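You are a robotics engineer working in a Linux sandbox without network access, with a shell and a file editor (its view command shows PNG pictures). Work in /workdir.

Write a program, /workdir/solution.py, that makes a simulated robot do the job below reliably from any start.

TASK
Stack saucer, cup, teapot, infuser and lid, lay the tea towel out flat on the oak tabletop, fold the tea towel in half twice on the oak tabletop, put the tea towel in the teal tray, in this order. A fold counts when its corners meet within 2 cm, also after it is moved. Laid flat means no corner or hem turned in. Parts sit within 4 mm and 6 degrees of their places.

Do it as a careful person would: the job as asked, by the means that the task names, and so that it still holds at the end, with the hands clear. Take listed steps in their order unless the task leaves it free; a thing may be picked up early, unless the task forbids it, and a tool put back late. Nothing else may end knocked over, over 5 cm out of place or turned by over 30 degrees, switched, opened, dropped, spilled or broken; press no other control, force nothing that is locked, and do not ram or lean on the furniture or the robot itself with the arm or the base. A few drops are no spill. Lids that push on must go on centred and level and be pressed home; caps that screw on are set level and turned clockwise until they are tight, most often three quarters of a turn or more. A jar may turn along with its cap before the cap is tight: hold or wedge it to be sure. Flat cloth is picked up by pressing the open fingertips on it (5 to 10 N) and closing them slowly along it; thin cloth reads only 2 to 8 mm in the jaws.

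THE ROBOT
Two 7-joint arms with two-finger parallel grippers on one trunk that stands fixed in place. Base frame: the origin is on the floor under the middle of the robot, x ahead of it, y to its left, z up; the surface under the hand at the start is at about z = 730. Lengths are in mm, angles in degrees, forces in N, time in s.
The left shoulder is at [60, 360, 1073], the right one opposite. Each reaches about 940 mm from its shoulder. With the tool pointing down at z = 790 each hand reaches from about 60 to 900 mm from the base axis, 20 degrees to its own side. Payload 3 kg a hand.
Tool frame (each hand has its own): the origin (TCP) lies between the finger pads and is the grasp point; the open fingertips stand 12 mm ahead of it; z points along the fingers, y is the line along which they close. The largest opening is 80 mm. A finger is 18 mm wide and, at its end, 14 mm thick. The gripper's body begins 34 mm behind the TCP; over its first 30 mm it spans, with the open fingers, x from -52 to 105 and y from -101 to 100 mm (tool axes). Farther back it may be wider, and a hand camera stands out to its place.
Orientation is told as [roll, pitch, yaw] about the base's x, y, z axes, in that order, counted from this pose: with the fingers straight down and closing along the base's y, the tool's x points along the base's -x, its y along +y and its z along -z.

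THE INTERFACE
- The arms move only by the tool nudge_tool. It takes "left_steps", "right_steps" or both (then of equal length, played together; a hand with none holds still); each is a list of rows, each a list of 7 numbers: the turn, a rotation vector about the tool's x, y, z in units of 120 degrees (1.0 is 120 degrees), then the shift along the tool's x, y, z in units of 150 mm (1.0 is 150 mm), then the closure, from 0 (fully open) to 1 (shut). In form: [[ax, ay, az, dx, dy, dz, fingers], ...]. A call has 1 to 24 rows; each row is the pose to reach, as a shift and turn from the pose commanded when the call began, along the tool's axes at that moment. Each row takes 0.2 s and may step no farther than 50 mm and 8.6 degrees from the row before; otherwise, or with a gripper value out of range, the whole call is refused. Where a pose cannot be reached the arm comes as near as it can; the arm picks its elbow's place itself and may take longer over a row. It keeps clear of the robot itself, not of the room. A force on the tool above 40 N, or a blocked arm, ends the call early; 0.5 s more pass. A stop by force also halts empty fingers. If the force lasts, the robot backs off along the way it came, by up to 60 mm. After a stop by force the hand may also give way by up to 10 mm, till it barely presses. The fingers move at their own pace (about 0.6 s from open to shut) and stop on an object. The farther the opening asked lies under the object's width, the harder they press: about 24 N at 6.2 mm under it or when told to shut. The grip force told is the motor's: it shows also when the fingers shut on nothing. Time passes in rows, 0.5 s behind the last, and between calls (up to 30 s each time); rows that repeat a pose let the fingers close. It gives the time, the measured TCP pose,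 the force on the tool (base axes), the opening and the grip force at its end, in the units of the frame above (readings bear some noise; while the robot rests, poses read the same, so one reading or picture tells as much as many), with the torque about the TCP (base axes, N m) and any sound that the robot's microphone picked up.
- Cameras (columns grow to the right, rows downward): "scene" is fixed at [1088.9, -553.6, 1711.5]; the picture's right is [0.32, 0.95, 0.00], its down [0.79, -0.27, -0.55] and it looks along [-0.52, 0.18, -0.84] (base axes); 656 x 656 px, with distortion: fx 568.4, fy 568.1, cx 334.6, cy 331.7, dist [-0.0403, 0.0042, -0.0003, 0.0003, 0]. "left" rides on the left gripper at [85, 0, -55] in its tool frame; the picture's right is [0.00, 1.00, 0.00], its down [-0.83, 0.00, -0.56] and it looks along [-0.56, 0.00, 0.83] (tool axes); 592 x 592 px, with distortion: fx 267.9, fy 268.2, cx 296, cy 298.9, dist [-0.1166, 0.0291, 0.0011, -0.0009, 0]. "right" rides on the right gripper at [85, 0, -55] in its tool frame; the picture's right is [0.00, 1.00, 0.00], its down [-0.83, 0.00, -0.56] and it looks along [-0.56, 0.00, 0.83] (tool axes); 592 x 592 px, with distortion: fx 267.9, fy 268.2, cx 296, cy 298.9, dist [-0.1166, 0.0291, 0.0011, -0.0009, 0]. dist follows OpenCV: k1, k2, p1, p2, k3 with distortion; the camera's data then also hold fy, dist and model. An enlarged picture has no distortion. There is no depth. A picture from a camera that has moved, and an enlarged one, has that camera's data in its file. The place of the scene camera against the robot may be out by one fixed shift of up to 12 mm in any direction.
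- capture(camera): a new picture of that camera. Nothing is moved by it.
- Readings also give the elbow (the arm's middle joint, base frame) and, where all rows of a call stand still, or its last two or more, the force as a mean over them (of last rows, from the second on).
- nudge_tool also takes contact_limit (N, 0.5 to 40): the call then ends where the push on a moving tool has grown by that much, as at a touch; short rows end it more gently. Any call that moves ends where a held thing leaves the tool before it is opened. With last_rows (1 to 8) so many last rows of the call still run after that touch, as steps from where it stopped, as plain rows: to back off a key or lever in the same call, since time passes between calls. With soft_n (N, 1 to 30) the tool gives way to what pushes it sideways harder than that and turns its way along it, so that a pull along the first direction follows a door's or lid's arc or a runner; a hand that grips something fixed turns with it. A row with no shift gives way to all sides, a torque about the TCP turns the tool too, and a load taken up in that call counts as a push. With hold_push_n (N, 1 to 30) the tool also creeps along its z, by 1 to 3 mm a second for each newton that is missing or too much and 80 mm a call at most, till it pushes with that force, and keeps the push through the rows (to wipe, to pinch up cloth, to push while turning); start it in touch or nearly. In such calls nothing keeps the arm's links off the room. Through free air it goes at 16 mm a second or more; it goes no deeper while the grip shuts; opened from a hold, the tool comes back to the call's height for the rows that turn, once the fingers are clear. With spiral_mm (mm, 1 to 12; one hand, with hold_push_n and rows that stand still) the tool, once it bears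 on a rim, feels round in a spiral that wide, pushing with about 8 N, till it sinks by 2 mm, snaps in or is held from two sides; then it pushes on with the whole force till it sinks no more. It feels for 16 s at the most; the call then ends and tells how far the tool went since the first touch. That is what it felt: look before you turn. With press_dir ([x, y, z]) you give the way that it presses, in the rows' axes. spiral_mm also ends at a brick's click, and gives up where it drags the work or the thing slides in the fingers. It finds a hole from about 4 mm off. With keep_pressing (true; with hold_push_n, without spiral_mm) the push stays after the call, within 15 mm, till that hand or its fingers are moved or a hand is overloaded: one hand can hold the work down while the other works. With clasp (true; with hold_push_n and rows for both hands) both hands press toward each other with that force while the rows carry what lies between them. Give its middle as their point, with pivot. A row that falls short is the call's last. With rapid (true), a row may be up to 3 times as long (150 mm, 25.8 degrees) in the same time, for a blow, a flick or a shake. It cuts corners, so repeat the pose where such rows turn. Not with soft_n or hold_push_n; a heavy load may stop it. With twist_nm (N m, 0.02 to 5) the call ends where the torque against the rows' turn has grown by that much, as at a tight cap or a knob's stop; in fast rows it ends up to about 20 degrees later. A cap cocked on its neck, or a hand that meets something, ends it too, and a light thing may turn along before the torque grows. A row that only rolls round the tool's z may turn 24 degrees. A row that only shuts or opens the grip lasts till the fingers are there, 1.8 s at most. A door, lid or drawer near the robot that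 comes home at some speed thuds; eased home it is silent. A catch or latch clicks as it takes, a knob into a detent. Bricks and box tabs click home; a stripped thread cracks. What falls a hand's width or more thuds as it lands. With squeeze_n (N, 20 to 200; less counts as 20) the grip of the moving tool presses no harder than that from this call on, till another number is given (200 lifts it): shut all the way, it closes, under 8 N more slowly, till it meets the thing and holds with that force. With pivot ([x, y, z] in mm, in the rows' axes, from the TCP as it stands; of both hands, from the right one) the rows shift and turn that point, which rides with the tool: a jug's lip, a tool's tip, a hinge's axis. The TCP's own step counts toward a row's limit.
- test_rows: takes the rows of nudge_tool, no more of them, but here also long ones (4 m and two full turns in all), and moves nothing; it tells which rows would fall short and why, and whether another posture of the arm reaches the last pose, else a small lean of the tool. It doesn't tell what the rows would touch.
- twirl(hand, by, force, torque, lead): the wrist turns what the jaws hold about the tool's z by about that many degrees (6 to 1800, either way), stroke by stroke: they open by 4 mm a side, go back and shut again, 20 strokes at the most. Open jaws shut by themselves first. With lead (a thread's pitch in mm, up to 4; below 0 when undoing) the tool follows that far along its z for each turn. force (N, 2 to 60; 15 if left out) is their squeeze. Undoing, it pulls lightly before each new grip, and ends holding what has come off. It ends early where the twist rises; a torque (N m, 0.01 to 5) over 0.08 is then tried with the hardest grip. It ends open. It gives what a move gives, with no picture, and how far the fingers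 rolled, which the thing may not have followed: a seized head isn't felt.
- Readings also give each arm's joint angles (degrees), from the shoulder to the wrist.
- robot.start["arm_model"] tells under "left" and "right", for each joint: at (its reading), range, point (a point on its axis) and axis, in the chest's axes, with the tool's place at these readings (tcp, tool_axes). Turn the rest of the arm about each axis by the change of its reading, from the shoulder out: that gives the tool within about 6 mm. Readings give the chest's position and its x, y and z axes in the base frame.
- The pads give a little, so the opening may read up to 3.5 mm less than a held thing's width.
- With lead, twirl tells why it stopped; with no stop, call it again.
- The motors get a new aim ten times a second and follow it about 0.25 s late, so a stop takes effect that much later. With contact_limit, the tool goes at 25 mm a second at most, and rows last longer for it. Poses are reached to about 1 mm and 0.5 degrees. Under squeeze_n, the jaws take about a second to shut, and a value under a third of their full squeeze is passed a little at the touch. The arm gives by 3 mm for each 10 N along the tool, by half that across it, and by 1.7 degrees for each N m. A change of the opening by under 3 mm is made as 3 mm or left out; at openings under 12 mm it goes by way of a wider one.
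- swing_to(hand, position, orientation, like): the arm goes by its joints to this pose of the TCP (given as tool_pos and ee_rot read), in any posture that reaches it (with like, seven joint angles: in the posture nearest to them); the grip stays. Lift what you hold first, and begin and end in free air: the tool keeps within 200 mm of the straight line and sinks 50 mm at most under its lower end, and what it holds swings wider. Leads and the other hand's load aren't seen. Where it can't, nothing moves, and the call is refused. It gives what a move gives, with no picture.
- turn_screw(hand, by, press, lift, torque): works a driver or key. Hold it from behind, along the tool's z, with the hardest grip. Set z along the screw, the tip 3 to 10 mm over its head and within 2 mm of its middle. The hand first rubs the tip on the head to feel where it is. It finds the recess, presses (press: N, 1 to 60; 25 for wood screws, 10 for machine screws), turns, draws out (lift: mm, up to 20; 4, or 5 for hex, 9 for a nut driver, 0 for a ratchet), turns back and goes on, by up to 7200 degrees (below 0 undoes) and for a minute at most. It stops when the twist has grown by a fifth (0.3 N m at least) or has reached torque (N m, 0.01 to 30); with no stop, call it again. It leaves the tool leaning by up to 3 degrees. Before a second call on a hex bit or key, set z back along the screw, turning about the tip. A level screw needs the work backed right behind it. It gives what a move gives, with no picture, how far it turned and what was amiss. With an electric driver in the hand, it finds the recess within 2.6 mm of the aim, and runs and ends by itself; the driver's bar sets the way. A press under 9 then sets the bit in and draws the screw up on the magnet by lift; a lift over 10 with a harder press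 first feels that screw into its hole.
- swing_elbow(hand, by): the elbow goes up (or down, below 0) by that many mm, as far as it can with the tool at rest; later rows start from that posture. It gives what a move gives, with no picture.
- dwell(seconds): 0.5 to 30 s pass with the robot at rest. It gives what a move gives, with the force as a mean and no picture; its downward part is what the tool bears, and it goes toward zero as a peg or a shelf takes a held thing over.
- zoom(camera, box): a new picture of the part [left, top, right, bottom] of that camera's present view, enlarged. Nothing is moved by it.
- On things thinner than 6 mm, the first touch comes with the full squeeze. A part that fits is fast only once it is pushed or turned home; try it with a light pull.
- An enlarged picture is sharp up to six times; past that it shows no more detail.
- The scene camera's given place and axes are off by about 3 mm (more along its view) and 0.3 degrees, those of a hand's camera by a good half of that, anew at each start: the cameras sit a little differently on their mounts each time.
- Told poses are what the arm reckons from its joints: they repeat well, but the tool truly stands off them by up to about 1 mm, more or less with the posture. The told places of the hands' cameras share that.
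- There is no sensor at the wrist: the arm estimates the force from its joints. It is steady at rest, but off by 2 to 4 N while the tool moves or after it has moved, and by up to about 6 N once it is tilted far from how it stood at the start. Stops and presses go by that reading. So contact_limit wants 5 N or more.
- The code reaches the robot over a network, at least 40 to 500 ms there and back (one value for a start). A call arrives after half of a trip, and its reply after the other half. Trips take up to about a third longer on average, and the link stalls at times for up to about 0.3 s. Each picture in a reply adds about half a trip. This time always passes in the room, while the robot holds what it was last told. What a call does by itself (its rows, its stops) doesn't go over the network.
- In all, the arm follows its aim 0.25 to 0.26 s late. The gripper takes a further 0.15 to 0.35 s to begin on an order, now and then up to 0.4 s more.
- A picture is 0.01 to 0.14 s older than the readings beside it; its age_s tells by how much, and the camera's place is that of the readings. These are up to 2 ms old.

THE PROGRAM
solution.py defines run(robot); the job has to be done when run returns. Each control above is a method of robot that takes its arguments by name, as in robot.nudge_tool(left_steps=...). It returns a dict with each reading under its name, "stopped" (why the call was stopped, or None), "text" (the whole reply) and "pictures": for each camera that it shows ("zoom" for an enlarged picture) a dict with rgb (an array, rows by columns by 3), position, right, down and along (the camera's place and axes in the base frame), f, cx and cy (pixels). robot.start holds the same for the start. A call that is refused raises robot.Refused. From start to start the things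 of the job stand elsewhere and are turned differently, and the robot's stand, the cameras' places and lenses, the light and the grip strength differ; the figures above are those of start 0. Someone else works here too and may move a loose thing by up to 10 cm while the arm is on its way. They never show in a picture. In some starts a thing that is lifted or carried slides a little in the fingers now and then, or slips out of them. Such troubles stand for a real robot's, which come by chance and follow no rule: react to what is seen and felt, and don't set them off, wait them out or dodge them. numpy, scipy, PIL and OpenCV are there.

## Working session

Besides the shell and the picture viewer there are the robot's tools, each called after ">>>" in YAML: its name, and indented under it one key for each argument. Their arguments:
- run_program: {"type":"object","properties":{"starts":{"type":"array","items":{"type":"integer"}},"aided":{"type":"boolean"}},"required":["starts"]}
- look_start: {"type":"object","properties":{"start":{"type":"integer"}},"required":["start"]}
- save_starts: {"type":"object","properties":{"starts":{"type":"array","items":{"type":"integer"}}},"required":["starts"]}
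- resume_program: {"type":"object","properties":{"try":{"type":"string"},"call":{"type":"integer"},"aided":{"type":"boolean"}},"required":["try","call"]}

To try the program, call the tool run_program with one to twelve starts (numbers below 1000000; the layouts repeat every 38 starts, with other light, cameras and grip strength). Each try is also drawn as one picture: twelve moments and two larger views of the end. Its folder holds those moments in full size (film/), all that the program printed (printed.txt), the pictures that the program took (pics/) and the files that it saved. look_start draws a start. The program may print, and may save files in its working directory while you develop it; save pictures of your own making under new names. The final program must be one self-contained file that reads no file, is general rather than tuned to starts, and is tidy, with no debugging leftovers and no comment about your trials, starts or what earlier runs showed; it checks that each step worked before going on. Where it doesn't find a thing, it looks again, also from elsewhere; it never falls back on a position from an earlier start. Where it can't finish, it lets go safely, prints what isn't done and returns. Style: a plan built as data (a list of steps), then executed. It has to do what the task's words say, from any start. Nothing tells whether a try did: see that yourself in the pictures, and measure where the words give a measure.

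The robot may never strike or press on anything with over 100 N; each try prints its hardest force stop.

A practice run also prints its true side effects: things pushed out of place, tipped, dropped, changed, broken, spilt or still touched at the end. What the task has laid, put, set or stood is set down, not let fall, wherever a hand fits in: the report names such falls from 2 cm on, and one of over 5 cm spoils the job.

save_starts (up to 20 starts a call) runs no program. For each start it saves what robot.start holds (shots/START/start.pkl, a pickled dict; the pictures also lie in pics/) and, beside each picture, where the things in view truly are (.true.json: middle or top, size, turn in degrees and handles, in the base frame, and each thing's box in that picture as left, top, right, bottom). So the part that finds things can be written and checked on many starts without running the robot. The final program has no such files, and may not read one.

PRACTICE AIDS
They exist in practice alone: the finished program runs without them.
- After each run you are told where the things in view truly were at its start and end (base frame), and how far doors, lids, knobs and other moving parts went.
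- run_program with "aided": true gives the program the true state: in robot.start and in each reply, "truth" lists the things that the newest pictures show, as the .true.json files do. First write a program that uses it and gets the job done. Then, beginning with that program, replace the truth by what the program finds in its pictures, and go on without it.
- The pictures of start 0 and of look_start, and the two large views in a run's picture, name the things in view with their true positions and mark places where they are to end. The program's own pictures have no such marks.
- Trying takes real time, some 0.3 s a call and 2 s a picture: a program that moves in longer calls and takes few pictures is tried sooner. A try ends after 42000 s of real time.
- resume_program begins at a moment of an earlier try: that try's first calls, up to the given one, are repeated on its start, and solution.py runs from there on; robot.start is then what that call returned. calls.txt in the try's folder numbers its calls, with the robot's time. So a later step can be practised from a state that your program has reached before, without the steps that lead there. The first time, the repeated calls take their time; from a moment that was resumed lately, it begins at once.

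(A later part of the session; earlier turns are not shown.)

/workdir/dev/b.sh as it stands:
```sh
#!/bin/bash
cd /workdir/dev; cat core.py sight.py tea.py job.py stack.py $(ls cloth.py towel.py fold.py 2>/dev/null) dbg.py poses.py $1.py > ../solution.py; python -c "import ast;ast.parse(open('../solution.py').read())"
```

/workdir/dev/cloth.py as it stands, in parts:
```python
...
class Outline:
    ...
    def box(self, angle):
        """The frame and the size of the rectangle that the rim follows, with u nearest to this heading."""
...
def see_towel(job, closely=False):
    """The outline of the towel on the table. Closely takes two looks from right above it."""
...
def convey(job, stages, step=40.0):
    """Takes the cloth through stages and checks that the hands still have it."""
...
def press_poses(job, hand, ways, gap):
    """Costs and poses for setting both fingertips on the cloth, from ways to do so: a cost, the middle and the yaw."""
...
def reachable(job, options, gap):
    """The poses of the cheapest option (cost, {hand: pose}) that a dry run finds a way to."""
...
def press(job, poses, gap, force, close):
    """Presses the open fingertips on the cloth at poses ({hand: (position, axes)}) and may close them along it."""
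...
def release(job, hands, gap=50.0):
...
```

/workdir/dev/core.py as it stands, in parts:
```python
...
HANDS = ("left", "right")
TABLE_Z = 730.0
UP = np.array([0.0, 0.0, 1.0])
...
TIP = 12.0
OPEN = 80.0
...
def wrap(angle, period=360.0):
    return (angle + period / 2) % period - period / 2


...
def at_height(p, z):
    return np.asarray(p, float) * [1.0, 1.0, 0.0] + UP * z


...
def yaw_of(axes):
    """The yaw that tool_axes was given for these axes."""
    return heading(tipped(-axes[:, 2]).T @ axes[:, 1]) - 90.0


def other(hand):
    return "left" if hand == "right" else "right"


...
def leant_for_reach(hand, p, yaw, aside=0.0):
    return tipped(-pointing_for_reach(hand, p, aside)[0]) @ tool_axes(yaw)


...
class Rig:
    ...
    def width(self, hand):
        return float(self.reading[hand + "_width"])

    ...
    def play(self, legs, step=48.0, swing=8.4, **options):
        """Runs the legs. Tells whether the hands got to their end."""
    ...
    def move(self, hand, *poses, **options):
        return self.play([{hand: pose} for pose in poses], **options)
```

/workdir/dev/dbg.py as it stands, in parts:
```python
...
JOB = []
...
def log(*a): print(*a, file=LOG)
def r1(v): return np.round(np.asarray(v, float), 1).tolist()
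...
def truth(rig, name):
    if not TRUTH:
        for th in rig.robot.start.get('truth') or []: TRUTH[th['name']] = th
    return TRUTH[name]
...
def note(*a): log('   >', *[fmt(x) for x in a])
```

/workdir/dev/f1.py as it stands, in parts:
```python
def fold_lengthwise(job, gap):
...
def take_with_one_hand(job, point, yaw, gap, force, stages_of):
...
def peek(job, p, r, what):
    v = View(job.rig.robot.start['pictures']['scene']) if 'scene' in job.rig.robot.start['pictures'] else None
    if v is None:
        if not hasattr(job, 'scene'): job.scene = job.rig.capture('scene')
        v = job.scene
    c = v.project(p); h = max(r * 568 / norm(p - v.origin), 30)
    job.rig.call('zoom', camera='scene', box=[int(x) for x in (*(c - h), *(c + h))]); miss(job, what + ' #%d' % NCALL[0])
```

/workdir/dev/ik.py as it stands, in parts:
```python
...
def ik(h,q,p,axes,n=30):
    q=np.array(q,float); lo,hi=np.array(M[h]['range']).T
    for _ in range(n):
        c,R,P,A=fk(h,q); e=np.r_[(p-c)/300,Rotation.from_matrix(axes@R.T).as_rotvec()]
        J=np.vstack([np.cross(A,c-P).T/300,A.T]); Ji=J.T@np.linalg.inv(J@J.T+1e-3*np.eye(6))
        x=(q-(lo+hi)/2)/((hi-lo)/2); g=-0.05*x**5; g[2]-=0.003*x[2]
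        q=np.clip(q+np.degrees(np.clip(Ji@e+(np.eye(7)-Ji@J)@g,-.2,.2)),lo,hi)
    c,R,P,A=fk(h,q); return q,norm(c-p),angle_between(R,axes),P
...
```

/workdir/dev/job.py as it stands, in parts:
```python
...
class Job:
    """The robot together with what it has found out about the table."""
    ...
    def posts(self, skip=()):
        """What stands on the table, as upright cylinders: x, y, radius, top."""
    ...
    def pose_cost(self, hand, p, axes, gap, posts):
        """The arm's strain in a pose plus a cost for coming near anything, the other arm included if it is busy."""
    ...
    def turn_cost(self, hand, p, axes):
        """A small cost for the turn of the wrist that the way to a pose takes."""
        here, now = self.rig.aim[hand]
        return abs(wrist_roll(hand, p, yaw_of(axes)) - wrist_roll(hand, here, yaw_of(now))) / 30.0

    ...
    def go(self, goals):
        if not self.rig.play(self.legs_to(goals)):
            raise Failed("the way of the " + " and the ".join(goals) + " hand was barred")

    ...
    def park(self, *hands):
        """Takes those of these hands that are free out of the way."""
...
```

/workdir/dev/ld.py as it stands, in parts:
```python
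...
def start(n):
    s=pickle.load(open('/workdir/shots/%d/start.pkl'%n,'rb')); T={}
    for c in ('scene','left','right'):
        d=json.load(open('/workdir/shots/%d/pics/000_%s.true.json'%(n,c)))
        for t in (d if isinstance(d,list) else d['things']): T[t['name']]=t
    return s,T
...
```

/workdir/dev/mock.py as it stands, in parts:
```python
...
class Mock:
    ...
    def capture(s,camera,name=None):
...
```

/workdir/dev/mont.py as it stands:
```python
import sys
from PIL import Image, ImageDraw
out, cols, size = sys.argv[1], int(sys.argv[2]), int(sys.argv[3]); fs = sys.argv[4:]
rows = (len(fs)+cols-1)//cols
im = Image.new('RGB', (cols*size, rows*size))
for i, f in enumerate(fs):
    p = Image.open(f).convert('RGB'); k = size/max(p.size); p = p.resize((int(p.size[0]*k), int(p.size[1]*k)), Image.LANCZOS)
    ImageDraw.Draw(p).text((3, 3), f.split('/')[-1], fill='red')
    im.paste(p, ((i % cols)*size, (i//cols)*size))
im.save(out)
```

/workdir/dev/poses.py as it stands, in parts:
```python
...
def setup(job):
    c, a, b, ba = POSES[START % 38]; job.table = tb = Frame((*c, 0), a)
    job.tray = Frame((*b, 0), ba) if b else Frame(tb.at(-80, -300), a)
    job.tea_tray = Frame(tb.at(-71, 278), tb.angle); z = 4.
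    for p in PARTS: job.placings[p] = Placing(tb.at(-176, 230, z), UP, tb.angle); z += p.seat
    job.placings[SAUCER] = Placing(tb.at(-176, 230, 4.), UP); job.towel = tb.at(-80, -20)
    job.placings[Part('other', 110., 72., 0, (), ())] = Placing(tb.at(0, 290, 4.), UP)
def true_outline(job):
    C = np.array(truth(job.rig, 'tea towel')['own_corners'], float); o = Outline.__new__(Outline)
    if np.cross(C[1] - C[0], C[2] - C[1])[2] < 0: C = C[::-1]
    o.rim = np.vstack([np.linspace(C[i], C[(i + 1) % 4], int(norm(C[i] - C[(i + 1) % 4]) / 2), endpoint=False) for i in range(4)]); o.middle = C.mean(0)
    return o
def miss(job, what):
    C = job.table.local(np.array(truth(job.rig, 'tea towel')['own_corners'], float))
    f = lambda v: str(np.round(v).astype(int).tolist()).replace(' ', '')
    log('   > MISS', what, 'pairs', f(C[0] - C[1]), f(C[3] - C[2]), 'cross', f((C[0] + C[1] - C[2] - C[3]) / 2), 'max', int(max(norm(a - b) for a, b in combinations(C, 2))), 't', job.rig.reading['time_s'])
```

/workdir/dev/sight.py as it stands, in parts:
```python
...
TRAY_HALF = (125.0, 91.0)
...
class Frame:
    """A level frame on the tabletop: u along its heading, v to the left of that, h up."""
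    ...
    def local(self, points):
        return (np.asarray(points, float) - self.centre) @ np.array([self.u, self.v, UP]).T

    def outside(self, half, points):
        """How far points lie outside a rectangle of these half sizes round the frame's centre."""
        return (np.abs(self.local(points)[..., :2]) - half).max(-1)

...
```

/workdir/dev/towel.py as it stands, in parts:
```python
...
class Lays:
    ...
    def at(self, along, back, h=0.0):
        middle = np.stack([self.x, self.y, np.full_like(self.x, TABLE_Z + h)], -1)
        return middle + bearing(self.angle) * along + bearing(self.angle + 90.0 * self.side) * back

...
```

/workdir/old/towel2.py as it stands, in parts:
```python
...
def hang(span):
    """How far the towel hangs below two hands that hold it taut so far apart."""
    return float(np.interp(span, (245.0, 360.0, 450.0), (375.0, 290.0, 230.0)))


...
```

View /workdir/view/a.png

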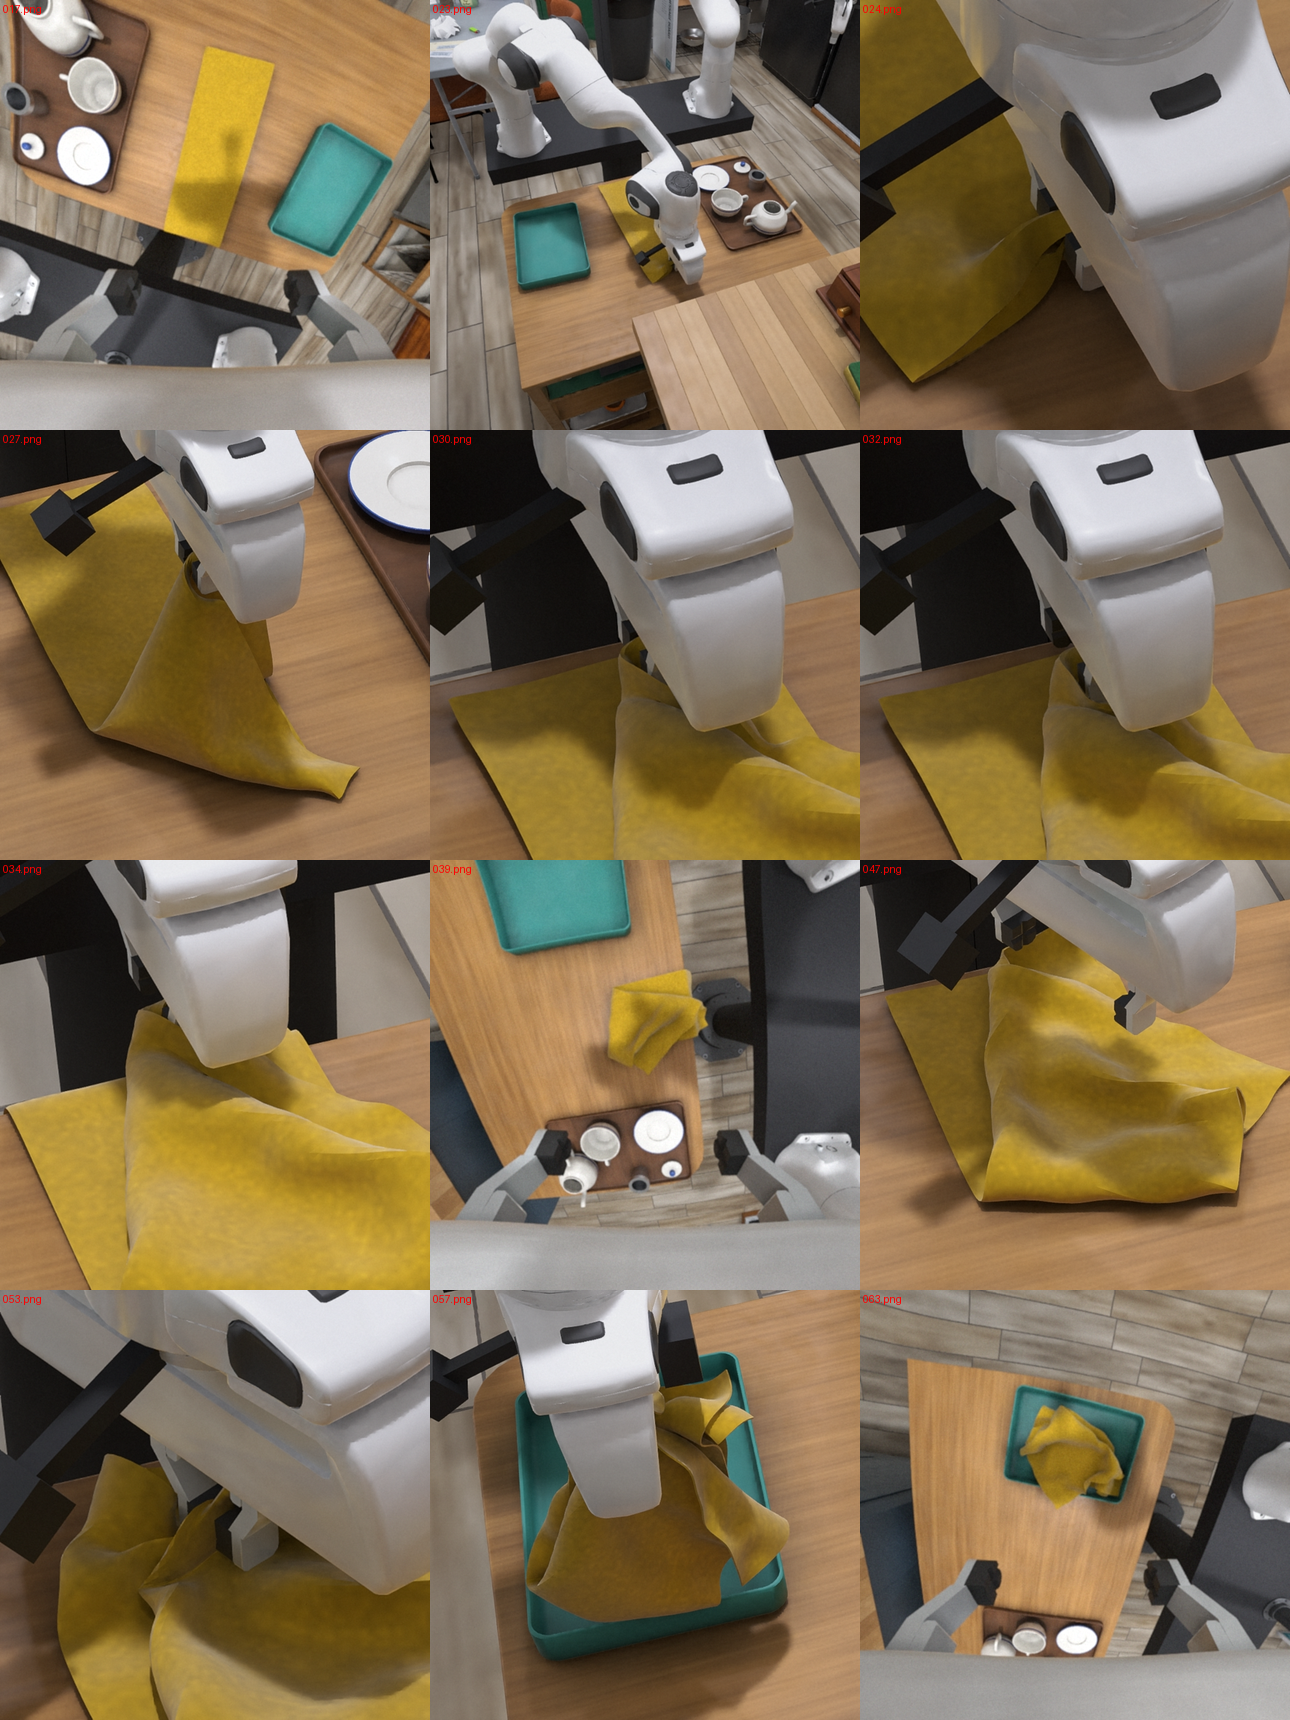

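```bash
cd /workdir
cat > dev/x28.py <<'E'
def iron(job, points, yaw, gap, thick):
    options = []
    for hand in HANDS:
        for half in (0.0, 180.0):
            poses = [(at_height(p, TABLE_Z + TIP + thick), leant_for_reach(hand, at_height(p, TABLE_Z + 14), yaw + half)) for p in points]
            options.append((sum(job.pose_cost(hand, *pose, gap, job.posts()) for pose in poses) + job.turn_cost(hand, *poses[0]), hand, poses))
    _, hand, poses = min(options, key=lambda o: o[0])
    job.park(other(hand))
    job.go({hand: (poses[0][0] + UP * 40.0, poses[0][1], gap)})
    for p, axes in poses:
        job.rig.move(hand, (p + UP * 22.0, axes), (p + UP * 6.0,), (p,), (), ())
        job.rig.move(hand, (p + UP * 22.0,))
    job.rig.move(hand, (p + UP * 60.0,)); job.rig.capture(hand); note('ironed', truth(job.rig, 'tea towel')['top_z']); miss(job, 'ironed')

def fold_across(job, path, force, gap):
    frame, size = job.outline.box(job.table.angle)
    note('before', truth(job.rig, 'tea towel')['top_z'])
    iron(job, [frame.at(u, job.side * (size[1] / 2 - 10)) for u in (-163, -130, -65, -33, 33, 65, 130, 163)][::-1], frame.angle + 90, 51.0, 0.0)
    middle = frame.at(0.0, 0.0); u0 = job.table.local(middle)[0]

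    def stages_of(hand, yaw):
        return [{hand: (frame.at(u - u0, 0, h), yaw)} for u, h in ((u0, 120), (u0, 225)) + path]

    hand, stages = take_with_one_hand(job, middle, frame.angle + 90.0, gap, force, stages_of); peek(job, middle + UP * 20, 100, 'pinch2')
    convey(job, stages[:1], step=30.0); job.rig.move(hand, ()); peek(job, middle + UP * 60, 150, 'half')
    convey(job, stages[1:2], step=30.0); job.rig.move(hand, ()); peek(job, middle + UP * 110, 150, 'hang2')
    convey(job, stages[2:], step=25.0)
    release(job, [hand], 30.0)
    job.towel = frame.at(path[-1][0] - u0 + np.sign(path[0][0] - path[-1][0]) * 70, 0.0)
    job.outline = see_towel(job)
    frame, size = job.outline.box(job.table.angle)
    note('fold2', job.table.local(frame.centre), frame.angle - job.table.angle, size, truth(job.rig, 'tea towel')['top_z'], 'towel'); miss(job, 'fold2')

def put_away(job):
    frame, size = job.outline.box(job.table.angle)
    tray = Frame(job.tray.centre, frame.angle + wrap(job.tray.angle - frame.angle, 180.0))

    def stages_of(hand, yaw):
        turned = yaw + tray.angle - frame.angle
        return ([{hand: (frame.at(size[0] / 2 - u, 0.0, h), yaw)} for u, h in ((30, 60), (110, 160), (170, 245))]
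                + [{hand: (tray.at(u, 0.0, h), turned)} for u, h in ((-165, 245), (-165, 205), (-90, 178), (0, 120), (60, 62), (82, 27))])

    hand, stages = take_with_one_hand(job, frame.at(size[0] / 2 - 18.0, 0.0), frame.angle + 90.0, 60.0, 8.0, stages_of); peek(job, job.rig.aim[hand][0], 100, 'scoop')
    convey(job, stages[:4], step=30.0); job.rig.move(hand, ()); peek(job, job.rig.aim[hand][0] - UP * 100, 150, 'hang3')
    convey(job, stages[4:], step=20.0)
    release(job, [hand], 30.0)
    job.towel = tray.centre
    job.outline = see_towel(job)
    note('tray', job.tray.outside(TRAY_HALF, job.outline.rim).max(), 'towel'); miss(job, 'tray')

EDGE = ((-330, 220), (-330, 140), (-250, 120), (-140, 70), (-60, 26), (-30, 24))
def run(robot):
    job = Job(robot); JOB.append(job); setup(job)
    try:
        job.outline = true_outline(job)
        fold_lengthwise(job, 60.)
        fold_across(job, EDGE, 16., 60.)
        put_away(job)
    except Exception:
        import traceback; log(traceback.format_exc())
E
cat dev/f1.py dev/x28.py > dev/e28.py; dev/b.sh e28
cat > dev/m.sh <<'E'
#!/bin/bash
cd /workdir; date; grep -E "MISS|pinch|fold1|fold2|reach|Trace|Error|Failed|iron|before|STOP|tray" runs/$1*/log.txt | grep -v test_rows | cut -c1-170; python dev/mont.py view/a.png ${2:-3} ${3:-380} $(ls runs/$1*/shots/*.png | tail -${4:-9})
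E
chmod +x dev/m.sh
```

```text
(no output)
```

>>> resume_program:
  try: "042_start3"
  call: 106
  aided: true

```text
start 3: the program ran to its end; ended at 318 s after 86 calls; force stops 0; side effects: none; picture: runs/050_start3/film.png
truly, at the start (base frame, mm): blue-rimmed saucer middle [435.0, 180.0, 741.0], turned -90.0 degrees; wide teacup middle [570.0, 180.0, 759.0], turned 90.0 degrees; little teapot middle [658.0, 257.0, 770.0], turned -90.0 degrees; tea infuser middle [505.0, 303.0, 758.0], turned -90.0 degrees; teapot lid middle [418.0, 303.0, 748.0], turned -90.0 degrees; tea towel middle [617.0, -49.0, 748.0], its own corners [[552.0, -31.0, 731.0], [529.0, -118.0, 742.0], [539.0, -50.0, 770.0], [708.0, 47.0, 731.0]], 29% lying open; oak tabletop top [611.0, -50.0, 730.0], turned -90.0 degrees; basket top [537.0, -345.0, 734.0], turned -93.0 degrees; teal tray middle [537.0, -345.0, 747.0], turned -93.0 degrees; wooden tea tray middle [540.0, 228.0, 737.0], turned -90.0 degrees
truly, at the end (base frame, mm): blue-rimmed saucer middle [435.0, 180.0, 741.0], turned -90.0 degrees; wide teacup middle [570.0, 180.0, 759.0], turned 90.0 degrees; little teapot middle [658.0, 257.0, 770.0], turned -90.0 degrees; tea infuser middle [505.0, 303.0, 758.0], turned -90.0 degrees; teapot lid middle [418.0, 303.0, 748.0], turned -90.0 degrees; tea towel middle [547.0, -346.0, 738.0], its own corners [[438.0, -281.0, 742.0], [442.0, -279.0, 740.0], [481.0, -267.0, 735.0], [462.0, -292.0, 739.0]], 29% lying open; oak tabletop top [611.0, -50.0, 730.0], turned -90.0 degrees; basket top [537.0, -345.0, 734.0], turned -93.0 degrees; teal tray middle [537.0, -345.0, 747.0], turned -93.0 degrees
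truly, parts that move: coffee mill drawer slides from 0 (shut) to 70 (open) mm: -0 at the start, -0 to -0 on the way, -0 at the end
```

```bash
cd /workdir; dev/m.sh 050; grep -A22 before runs/050*/log.txt | grep nudge | cut -c1-120
```

```text
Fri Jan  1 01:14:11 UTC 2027
   > reach 0 2.76 ((l [-260.0, -25.9] 1.44 0.08) (r [93.0, -17.1] -178.56 0.08))
   > pinch (2.50 2.90) TRUE[[119,-134,3],[114,99,1],[-283,90,1],[-278,-146,3]] 0.87
   > fold1 -1.00 [-86.8, -36.3, 0.0] 1.68 [401.6, 139.7] ([141.4] [139.4]) TRUE[[112,31,1],[111,33,2],[-284,24,2],[-286,22,1]] 0.51
   > MISS fold1 pairs [1,-2,-1] [-2,-2,-1] cross [396,9,0] max 398 t 209.9
   > before 742.00
   > ironed 739.00
   > MISS ironed pairs [1,-1,-1] [-2,-2,-1] cross [394,17,0] max 395 t 254.9
   > reach 0 0.13 ((l [-86.8, -36.3] -88.32 0.08))
   > pinch (11.20) TRUE[[94,29,1],[92,30,1],[-254,11,2],[-257,10,1]] 0.45
   > MISS pinch2 #55 pairs [2,-1,0] [-3,-1,-1] cross [348,19,0] max 351 t 263.4
   > MISS half #58 pairs [2,-1,0] [-3,-2,-1] cross [238,19,0] max 241 t 266.3
   > MISS hang2 #61 pairs [-10,9,-5] [-10,-25,-12] cross [16,44,-2] max 63 t 269.0
   > fold2 [-122.9, -42.7, 0.0] 0.04 [199.5, 156.0] 752.00 TRUE[[-215,38,7],[-208,42,6],[-209,11,5],[-220,-17,5]] 0.28
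   > MISS fold2 pairs [-7,-4,1] [-11,-28,0] cross [3,43,2] max 60 t 282.0
   > reach 0 0.59 ((r [-41.2, -42.7] -269.96 0.08))
   > pinch (5.00) TRUE[[-194,41,7],[-188,45,5],[-185,16,6],[-199,-13,6]] 0.24
   > MISS scoop #77 pairs [-6,-4,2] [-14,-29,0] cross [1,42,0] max 59 t 301.0
   > MISS hang3 #80 pairs [-8,8,-4] [-17,-26,-17] cross [-4,-1,-34] max 47 t 307.0
   > tray -7.22 TRUE[[-173,-231,12],[-169,-229,10],[-130,-217,5],[-149,-242,9]] 0.29
   > MISS tray pairs [-4,-2,2] [-19,-25,4] cross [-32,0,4] max 45 t 317.4
#20 nudge_tool R[4] [531.6, -216.2, 1219.7] [-0.1, -0.3, -160.1] F[-0.3, 0.6, 0.3] w79.6/0 t=212.6 real=3 
#23 nudge_tool R[4] [420.6, -280.4, 1359.5] [0.0, -0.3, -160.1] F[1.7, 1.0, -0.5] w79.6/0 t=214.6 real=3 
#26 nudge_tool R[3] [549.8, -281.1, 1359.6] [0.0, -0.5, -160.1] F[-0.4, 0.9, 1.1] w79.6/0 t=216.4 real=3 
#27 nudge_tool R[21] [405.9, -552.9, 1182.3] [0.4, 0.4, 35.7] F[1.0, 1.6, 0.0] w79.6/0 t=221.3 real=8 
#28 nudge_tool R[12] [284.5, -626.1, 1089.8] [-0.5, 0.0, -50.3] F[0.4, 0.4, 0.6] w79.6/0 t=224.3 real=5 
#29 nudge_tool L[21] [702.7, -9.5, 819.2] [4.4, -5.4, -73.6] F[0.7, 1.3, 0.6] w51.5/0 t=229.4 real=9 
#30 nudge_tool L[5] [688.0, -140.6, 779.4] [6.3, -5.3, -88.5] F[-0.9, 2.4, 1.0] w51.5/0 t=231.1 real=3 
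#31 nudge_tool L[5] [689.4, -141.7, 748.2] [5.7, -5.5, -88.4] F[-4.02, 3.19, 13.9] w51.1/0 t=232.8 real=7 
#32 nudge_tool L[1] [687.6, -140.4, 760.5] [6.2, -5.1, -88.5] F[-1.2, 2.3, 1.2] w51.5/0 t=233.7 real=5 
#33 nudge_tool L[5] [656.8, -142.0, 746.1] [2.8, -2.5, -88.1] F[-1.1, 2.1, 11.13] w50.8/0 t=236.1 real=10 
#34 nudge_tool L[1] [655.1, -141.1, 760.7] [3.2, -2.4, -88.2] F[0.4, 1.5, 1.8] w51.1/0 t=237.1 real=5 
#35 nudge_tool L[6] [591.1, -144.1, 744.0] [0.2, 0.1, -88.6] F[-1.05, 3.75, 10.99] w51.1/0 t=239.0 real=10 
#36 nudge_tool L[1] [590.4, -143.2, 761.0] [0.3, 0.1, -88.5] F[-0.1, 0.7, 0.8] w51.1/0 t=240.0 real=8 
#37 nudge_tool L[5] [559.2, -145.5, 744.1] [0.1, -0.2, -88.1] F[-1.56, 2.51, 9.09] w50.8/0 t=242.3 real=20 
#38 nudge_tool L[1] [558.4, -144.7, 760.6] [0.1, 0.0, -88.1] F[-0.7, 1.3, 0.4] w51.1/0 t=243.3 real=9 
#39 nudge_tool L[6] [493.0, -147.3, 743.8] [0.1, -0.1, -88.1] F[0.25, 3.58, 12.37] w51.1/0 t=245.2 real=12 
#40 nudge_tool L[1] [491.8, -146.3, 759.9] [0.1, 0.0, -88.1] F[-0.7, 0.3, 1.2] w51.1/0 t=246.0 real=9 
#41 nudge_tool L[5] [461.3, -147.9, 744.1] [0.1, 0.0, -88.4] F[-0.48, 3.4, 12.37] w51.1/1 t=247.7 real=15 
#42 nudge_tool L[1] [460.2, -147.3, 759.9] [0.2, 0.1, -88.4] F[-0.3, 2.6, 0.6] w51.1/0 t=248.7 real=10 
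```

View /workdir/view/a.png

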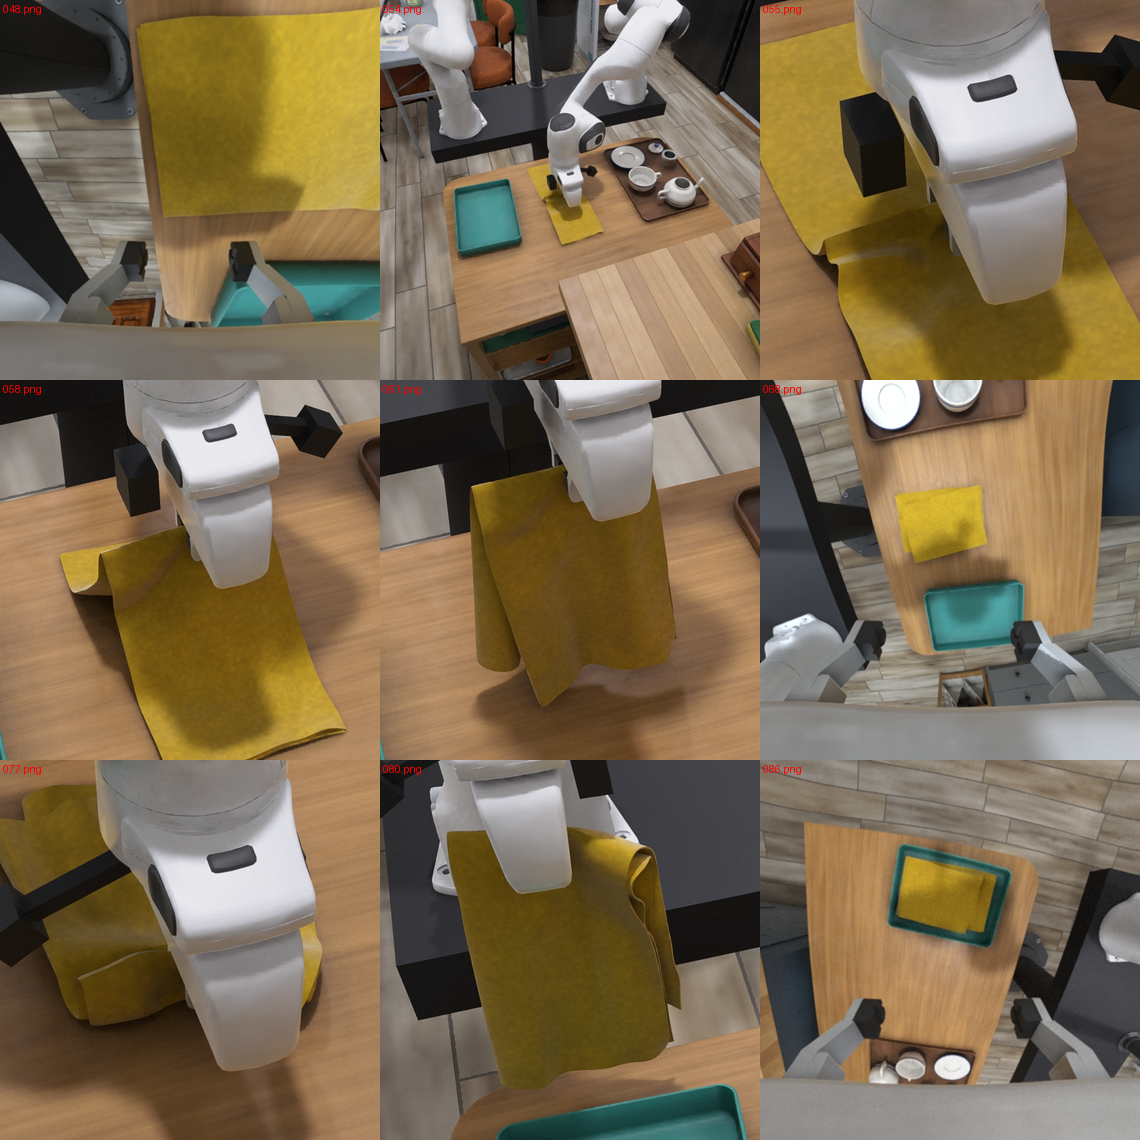

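```bash
cd /workdir
cat dev/ld.py dev/ik.py; python dev/mont.py view/a.png 2 620 shots/26/pics/000_scene.png shots/32/pics/000_scene.png shots/0/pics/000_scene.png shots/9/pics/000_scene.png
```

```text
import sys, pickle, glob, json, os
_src=''.join(open('/workdir/dev/%s.py'%m).read() for m in ('core','sight','tea','job','stack','cloth','towel') if os.path.exists('/workdir/dev/%s.py'%m))
def note(*a): pass
exec(compile(_src,'lib','exec'))
def load(f):
    d=pickle.load(open(f,'rb')); pic=dict(d['pic'], rgb=cv2.imread(f[:-3]+'png')[...,::-1].copy())
    v=View(pic, d['reading'].get(d['camera']+'_width'))
    if d.get('cast') is not None: v.tones-=d['cast']
    return v, d
def shot(run, n): return load(glob.glob('/workdir/runs/%s/shots/%03d.pkl'%(run,n))[0])
def sample(view, P):
    v,seen=view.sample(view.rgb,P); return (v*np.where(seen,1,0.4)[...,None]).astype(np.uint8)
def start(n):
    s=pickle.load(open('/workdir/shots/%d/start.pkl'%n,'rb')); T={}
    for c in ('scene','left','right'):
        d=json.load(open('/workdir/shots/%d/pics/000_%s.true.json'%(n,c)))
        for t in (d if isinstance(d,list) else d['things']): T[t['name']]=t
    return s,T
def save(im,name='a'): cv2.imwrite('/workdir/view/%s.png'%name,np.ascontiguousarray(im)[...,::-1])
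def tile(ims,cols):
    ims=list(ims); ims+=[np.zeros_like(ims[0])]*(-len(ims)%cols)
    return np.vstack([np.hstack(ims[i:i+cols]) for i in range(0,len(ims),cols)])
def r1(v): return np.round(np.asarray(v, float), 1).tolist()
def overlay(v,part,pl,size=300):
    c=v.project(pl.at(part.height*0.6)); half=v.focal[0]/norm(pl.at(part.height*0.6)-v.origin)*(part.radius*1.25+12); k=size/2/half
    im=cv2.warpAffine(v.rgb,np.array([[k,0,size/2-k*c[0]],[0,k,size/2-k*c[1]]]),(size,size),flags=cv2.INTER_CUBIC)
    S=spokes(pl.axis,48)
    for r,h,w,wt,lo,hi in part.rims:
        P=pl.at(h)+S*r; s=v.origin-P; e=np.degrees(np.arctan2(s@pl.axis,(s*S).sum(-1)))
        for p in (v.project(P)[(e>lo)&(e<hi)]-c)*k+size/2: cv2.circle(im,(int(p[0]*8),int(p[1]*8)),6,(255,0,0),-1,cv2.LINE_AA,3)
    return im
NAMES=dict(saucer='blue-rimmed saucer',cup='wide teacup',teapot='little teapot',infuser='tea infuser',lid='teapot lid')
def true_placing(T,part):
    t=T[NAMES[part.name]]; c=np.array(t['centre'],float)
    if part is CUP: c-=14*bearing(t['yaw'])
    return Placing(c-UP*part.height/2,UP,t['yaw'])
exec(open('/workdir/dev/ld.py').read())
S0=pickle.load(open('/workdir/shots/3/start.pkl','rb')); M=S0['arm_model']; CH=np.array([0,0,1073.])
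def fk(h,q):
    m=M[h]; R=np.eye(3); t=np.zeros(3); P=[];A=[]
    for a,p,d in zip(np.array(m['axis']),np.array(m['point']),np.array(q)-m['at']):
        P.append(R@p+t+CH); A.append(R@a); r=turn(a,d); t=t+R@(p-r@p); R=R@r
    return R@m['tcp']+t+CH, R@np.array(m['tool_axes']).T, np.array(P), np.array(A)
def ik(h,q,p,axes,n=30):
    q=np.array(q,float); lo,hi=np.array(M[h]['range']).T
    for _ in range(n):
        c,R,P,A=fk(h,q); e=np.r_[(p-c)/300,Rotation.from_matrix(axes@R.T).as_rotvec()]
        J=np.vstack([np.cross(A,c-P).T/300,A.T]); Ji=J.T@np.linalg.inv(J@J.T+1e-3*np.eye(6))
        x=(q-(lo+hi)/2)/((hi-lo)/2); g=-0.05*x**5; g[2]-=0.003*x[2]
        q=np.clip(q+np.degrees(np.clip(Ji@e+(np.eye(7)-Ji@J)@g,-.2,.2)),lo,hi)
    c,R,P,A=fk(h,q); return q,norm(c-p),angle_between(R,axes),P
def follow(h,poses,q=None):
    q=M[h]['at'] if q is None else q; p0,a0=fk(h,q)[:2]; worst=0
    for p,a in poses:
        w=Rotation.from_matrix(a0.T@a).as_rotvec(); n=int(max(norm(p-p0)/60,norm(w)/0.2))+1
        for s in np.arange(1,n+1)/n:
            q,e,r,P=ik(h,q,p0+(p-p0)*s,a0@Rotation.from_rotvec(w*s).as_matrix(),5)
        q,e,r,P=ik(h,q,p,a,10); worst=max(worst,e); p0,a0=p,a
    return q,worst,P
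```

View /workdir/view/a.png

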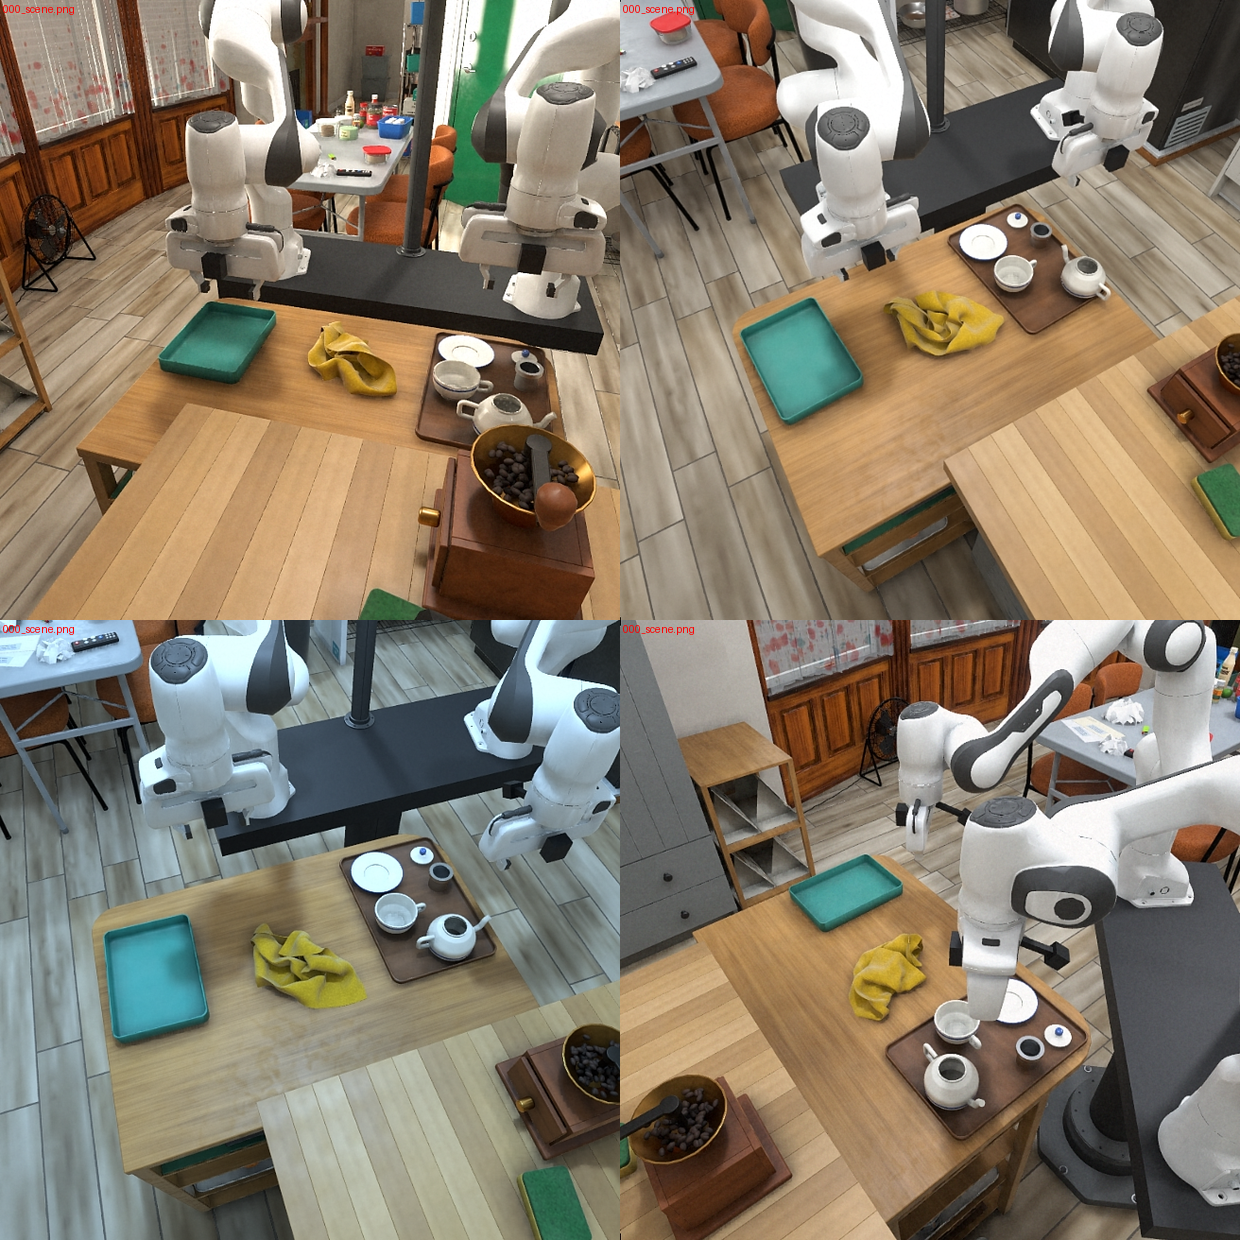

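```bash
cd /workdir; cat > /tmp/t.py <<'E'
exec(open('/workdir/dev/ik.py').read())
obs={26:[(603,333),(300,291)],0:[(218,209),(460,164)],9:[(529,609),(478,312)]}
def ray(n,px):
    s,T=start(n); pic=s['pictures']['scene']; k=pic['rgb'].shape[0]/620
    xy=cv2.undistortPoints(np.array([[px]],np.float32)*k,np.array([[pic['f'],0,pic['cx']],[0,pic['fy'],pic['cy']],[0,0,1]]),np.array(pic['dist'],float))[0,0]
    return np.array(pic['position']), np.r_[xy,1]@np.array([pic['right'],pic['down'],pic['along']])
for z in (700,720,740,760):
    print(z,[[r1((lambda o,d:o+d*(z-o[2])/d[2])(*ray(n,p))[:2]) for p in ps] for n,ps in obs.items()])
print(M['right']['range'], M['right']['point'][0])
E
python /tmp/t.py
```

```text
700 [[[94.5, 517.0], [96.5, -265.4]], [[75.5, -479.0], [121.7, 193.7]], [[160.3, 485.8], [170.1, -204.0]]]
720 [[[128.7, 505.8], [130.6, -254.4]], [[95.5, -480.4], [140.8, 178.9]], [[167.3, 491.9], [176.9, -182.4]]]
740 [[[162.9, 494.6], [164.8, -243.3]], [[115.6, -481.9], [159.9, 164.1]], [[174.3, 498.0], [183.7, -160.8]]]
760 [[[197.2, 483.3], [198.9, -232.3]], [[135.6, -483.4], [179.1, 149.3]], [[181.3, 504.1], [190.5, -139.2]]]
[[-164.0, 164.0], [-99.0, 99.0], [-164.0, 164.0], [6.0, 174.0], [-164.0, 164.0], [-33.0, 179.0], [-209.0, 119.0]] [60.0, -360.0, 0.0]
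```

```bash
cd /workdir
cat > dev/x29.py <<'E'
def slide(job, point, yaw, shift, gap, force=7.0):
    options = []
    for hand in HANDS:
        for cost, poses in press_poses(job, hand, [(0.0, point, yaw)], gap):
            p, axes = poses[hand]
            options.append((cost + job.pose_cost(hand, p + shift, axes, gap, job.posts()) + 30 * (hand == 'left'), poses))
    poses = reachable(job, options, gap); hand, = poses
    press(job, poses, gap, force, False)
    job.rig.move(hand, (job.rig.aim[hand][0] + shift,), (), step=15.0, hold_push_n=force)
    return hand

def fold_across(job):
    rig = job.rig
    frame, size = job.outline.box(job.table.angle)
    shift = job.table.u * 135.0
    hand = slide(job, frame.at(0, 0), frame.angle + 90, shift, OPEN)
    frame = Frame(frame.centre + shift, frame.angle); middle = frame.at(0, 0); yaw = yaw_of(rig.aim[hand][1])
    peek(job, middle, 220, 'slid')
    rig.play([{hand: (), 'rows': 3}, {hand: (None, None, 22.0), 'rows': 4}, {hand: (None, None, 0.0)}], hold_push_n=12.0)
    note('pinch', rig.width(hand)); peek(job, middle, 100, 'pinch2')
    for part in (((0, 50), (0, 110)), ((-120, 110),), ((-230, 115),), ((-270, 105), (-300, 60), (-315, 24))):
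        convey(job, [{hand: (frame.at(u, 0, h), yaw)} for u, h in part], step=25.0); rig.move(hand, ()); peek(job, frame.at(part[-1][0] * 0.6 - 30, 0, 40), 170, 'roll')
    release(job, [hand], 30.0)
    job.towel = frame.at(-240.0, 0.0)
    job.outline = see_towel(job)
    frame, size = job.outline.box(job.table.angle)
    note('fold2', job.table.local(frame.centre), frame.angle - job.table.angle, size, truth(job.rig, 'tea towel')['top_z'], 'towel'); miss(job, 'fold2')

def put_away(job):
    rig = job.rig
    frame, size = job.outline.box(job.table.angle)
    tray = Frame(job.tray.centre, frame.angle + wrap(job.tray.angle - frame.angle, 180.0))
    shift = -tray.u * tray.local(frame.centre)[0]
    hand = slide(job, frame.at(0, 0), frame.angle + 90, shift, OPEN); release(job, [hand], OPEN)
    frame = Frame(frame.centre + shift, frame.angle); peek(job, frame.centre, 150, 'slid')
    grip = frame.at(0.0, 18.0 - size[1] / 2); v0 = tray.local(grip)[1]

    def stages_of(hand, yaw):
        turned = yaw + tray.angle - frame.angle
        return [{hand: (tray.at(0, v, h), turned)} for v, h in ((v0 - 5, 45), (130, 70), (70, 70), (0, 62), (-52, 45), (-50, 28))]

    hand, stages = take_with_one_hand(job, grip, frame.angle, 60.0, 8.0, stages_of); peek(job, job.rig.aim[hand][0], 120, 'scoop')
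    convey(job, stages[:3], step=20.0); job.rig.move(hand, ()); peek(job, job.rig.aim[hand][0], 150, 'rim')
    convey(job, stages[3:], step=20.0)
    release(job, [hand], 26.0)
    job.towel = tray.centre
    job.outline = see_towel(job)
    note('tray', job.tray.outside(TRAY_HALF, job.outline.rim).max(), 'towel'); miss(job, 'tray')

def run(robot):
    job = Job(robot); JOB.append(job); setup(job)
    try:
        job.outline = true_outline(job)
        fold_lengthwise(job, 60.)
        fold_across(job)
        put_away(job)
    except Exception:
        import traceback; log(traceback.format_exc())
E
cat dev/f1.py dev/x29.py > dev/e29.py; dev/b.sh e29
```

```text
(no output)
```

>>> resume_program:
  try: "042_start3"
  call: 106
  aided: true

```text
start 3: the program ran to its end; ended at 281 s after 66 calls; force stops 0; side effects: none; picture: runs/051_start3/film.png
truly, at the start (base frame, mm): blue-rimmed saucer middle [435.0, 180.0, 741.0], turned -90.0 degrees; wide teacup middle [570.0, 180.0, 759.0], turned 90.0 degrees; little teapot middle [658.0, 257.0, 770.0], turned -90.0 degrees; tea infuser middle [505.0, 303.0, 758.0], turned -90.0 degrees; teapot lid middle [418.0, 303.0, 748.0], turned -90.0 degrees; tea towel middle [617.0, -49.0, 748.0], its own corners [[552.0, -31.0, 731.0], [529.0, -118.0, 742.0], [539.0, -50.0, 770.0], [708.0, 47.0, 731.0]], 29% lying open; oak tabletop top [611.0, -50.0, 730.0], turned -90.0 degrees; basket top [537.0, -345.0, 734.0], turned -93.0 degrees; teal tray middle [537.0, -345.0, 747.0], turned -93.0 degrees; wooden tea tray middle [540.0, 228.0, 737.0], turned -90.0 degrees
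truly, at the end (base frame, mm): blue-rimmed saucer middle [435.0, 180.0, 741.0], turned -90.0 degrees; wide teacup middle [570.0, 180.0, 759.0], turned 90.0 degrees; little teapot middle [658.0, 257.0, 770.0], turned -90.0 degrees; tea infuser middle [505.0, 303.0, 758.0], turned -90.0 degrees; teapot lid middle [418.0, 303.0, 748.0], turned -90.0 degrees; tea towel middle [534.0, -357.0, 740.0], its own corners [[649.0, -306.0, 735.0], [645.0, -304.0, 736.0], [537.0, -295.0, 736.0], [538.0, -295.0, 735.0]], 26% lying open; oak tabletop top [611.0, -50.0, 730.0], turned -90.0 degrees; basket top [537.0, -345.0, 734.0], turned -93.0 degrees; teal tray middle [537.0, -345.0, 747.0], turned -93.0 degrees
truly, parts that move: coffee mill drawer slides from 0 (shut) to 70 (open) mm: -0 at the start, -0 to -0 on the way, -0 at the end
```

```bash
cd /workdir; dev/m.sh 051 4 330 12
```

```text
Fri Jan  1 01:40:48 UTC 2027
   > reach 0 2.76 ((l [-260.0, -25.9] 1.44 0.08) (r [93.0, -17.1] -178.56 0.08))
   > pinch (2.50 2.50) TRUE[[119,-134,4],[113,99,1],[-283,90,1],[-278,-145,3]] 0.87
   > fold1 -1.00 [-86.6, -36.1, 0.0] 1.80 [401.9, 139.7] ([141.7] [139.9]) TRUE[[111,32,1],[110,35,1],[-283,25,2],[-285,22,1]] 0.51
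   > MISS fold1 pairs [1,-3,0] [-2,-3,-1] cross [394,10,0] max 396 t 204.9
   > reach 0 0.89 ((r [-86.6, -36.1] -268.20 0.08))
   > MISS slid #24 pairs [1,-3,0] [-2,-2,-1] cross [392,11,0] max 394 t 215.5
   > pinch 4.30
   > MISS pinch2 #26 pairs [1,-3,0] [-5,-5,-1] cross [328,10,0] max 331 t 225.2
   > MISS roll #29 pairs [1,-3,0] [-6,-5,-1] cross [230,14,0] max 234 t 228.1
   > MISS roll #32 pairs [1,-3,0] [-6,-5,-1] cross [114,16,0] max 118 t 230.9
   > MISS roll #35 pairs [1,-3,0] [-6,-4,-1] cross [112,14,0] max 116 t 234.0
   > MISS roll #38 pairs [1,-2,0] [-5,-5,-1] cross [113,18,0] max 117 t 237.3
   > fold2 [-202.2, -45.5, 0.0] 3.74 [194.1, 142.9] 754.00 TRUE[[-108,24,1],[-109,27,1],[-222,11,2],[-226,6,1]] 0.26
   > MISS fold2 pairs [1,-3,0] [-4,-5,-1] cross [116,17,0] max 119 t 243.1
   > reach 0 0.00 ((r [-202.2, -45.5] -266.26 0.08))
   > MISS slid #51 pairs [1,-2,0] [-6,-4,-1] cross [122,15,0] max 126 t 254.4
   > reach 0 43.55 ((r [-57.8, -106.2] 3.74 0.08))
   > pinch (6.50) TRUE[[40,2,1],[37,3,1],[-83,-8,2],[-88,-13,1]] 0.24
   > MISS scoop #57 pairs [3,-2,0] [-5,-5,-1] cross [124,13,0] max 128 t 269.0
   > MISS rim #60 pairs [2,-3,0] [-5,-6,0] cross [114,-8,0] max 117 t 272.4
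   > tray 3.11 TRUE[[38,-256,5],[34,-254,6],[-74,-245,6],[-73,-245,5]] 0.26
   > MISS tray pairs [4,-2,-1] [1,0,-1] cross [110,-10,0] max 112 t 280.7
```

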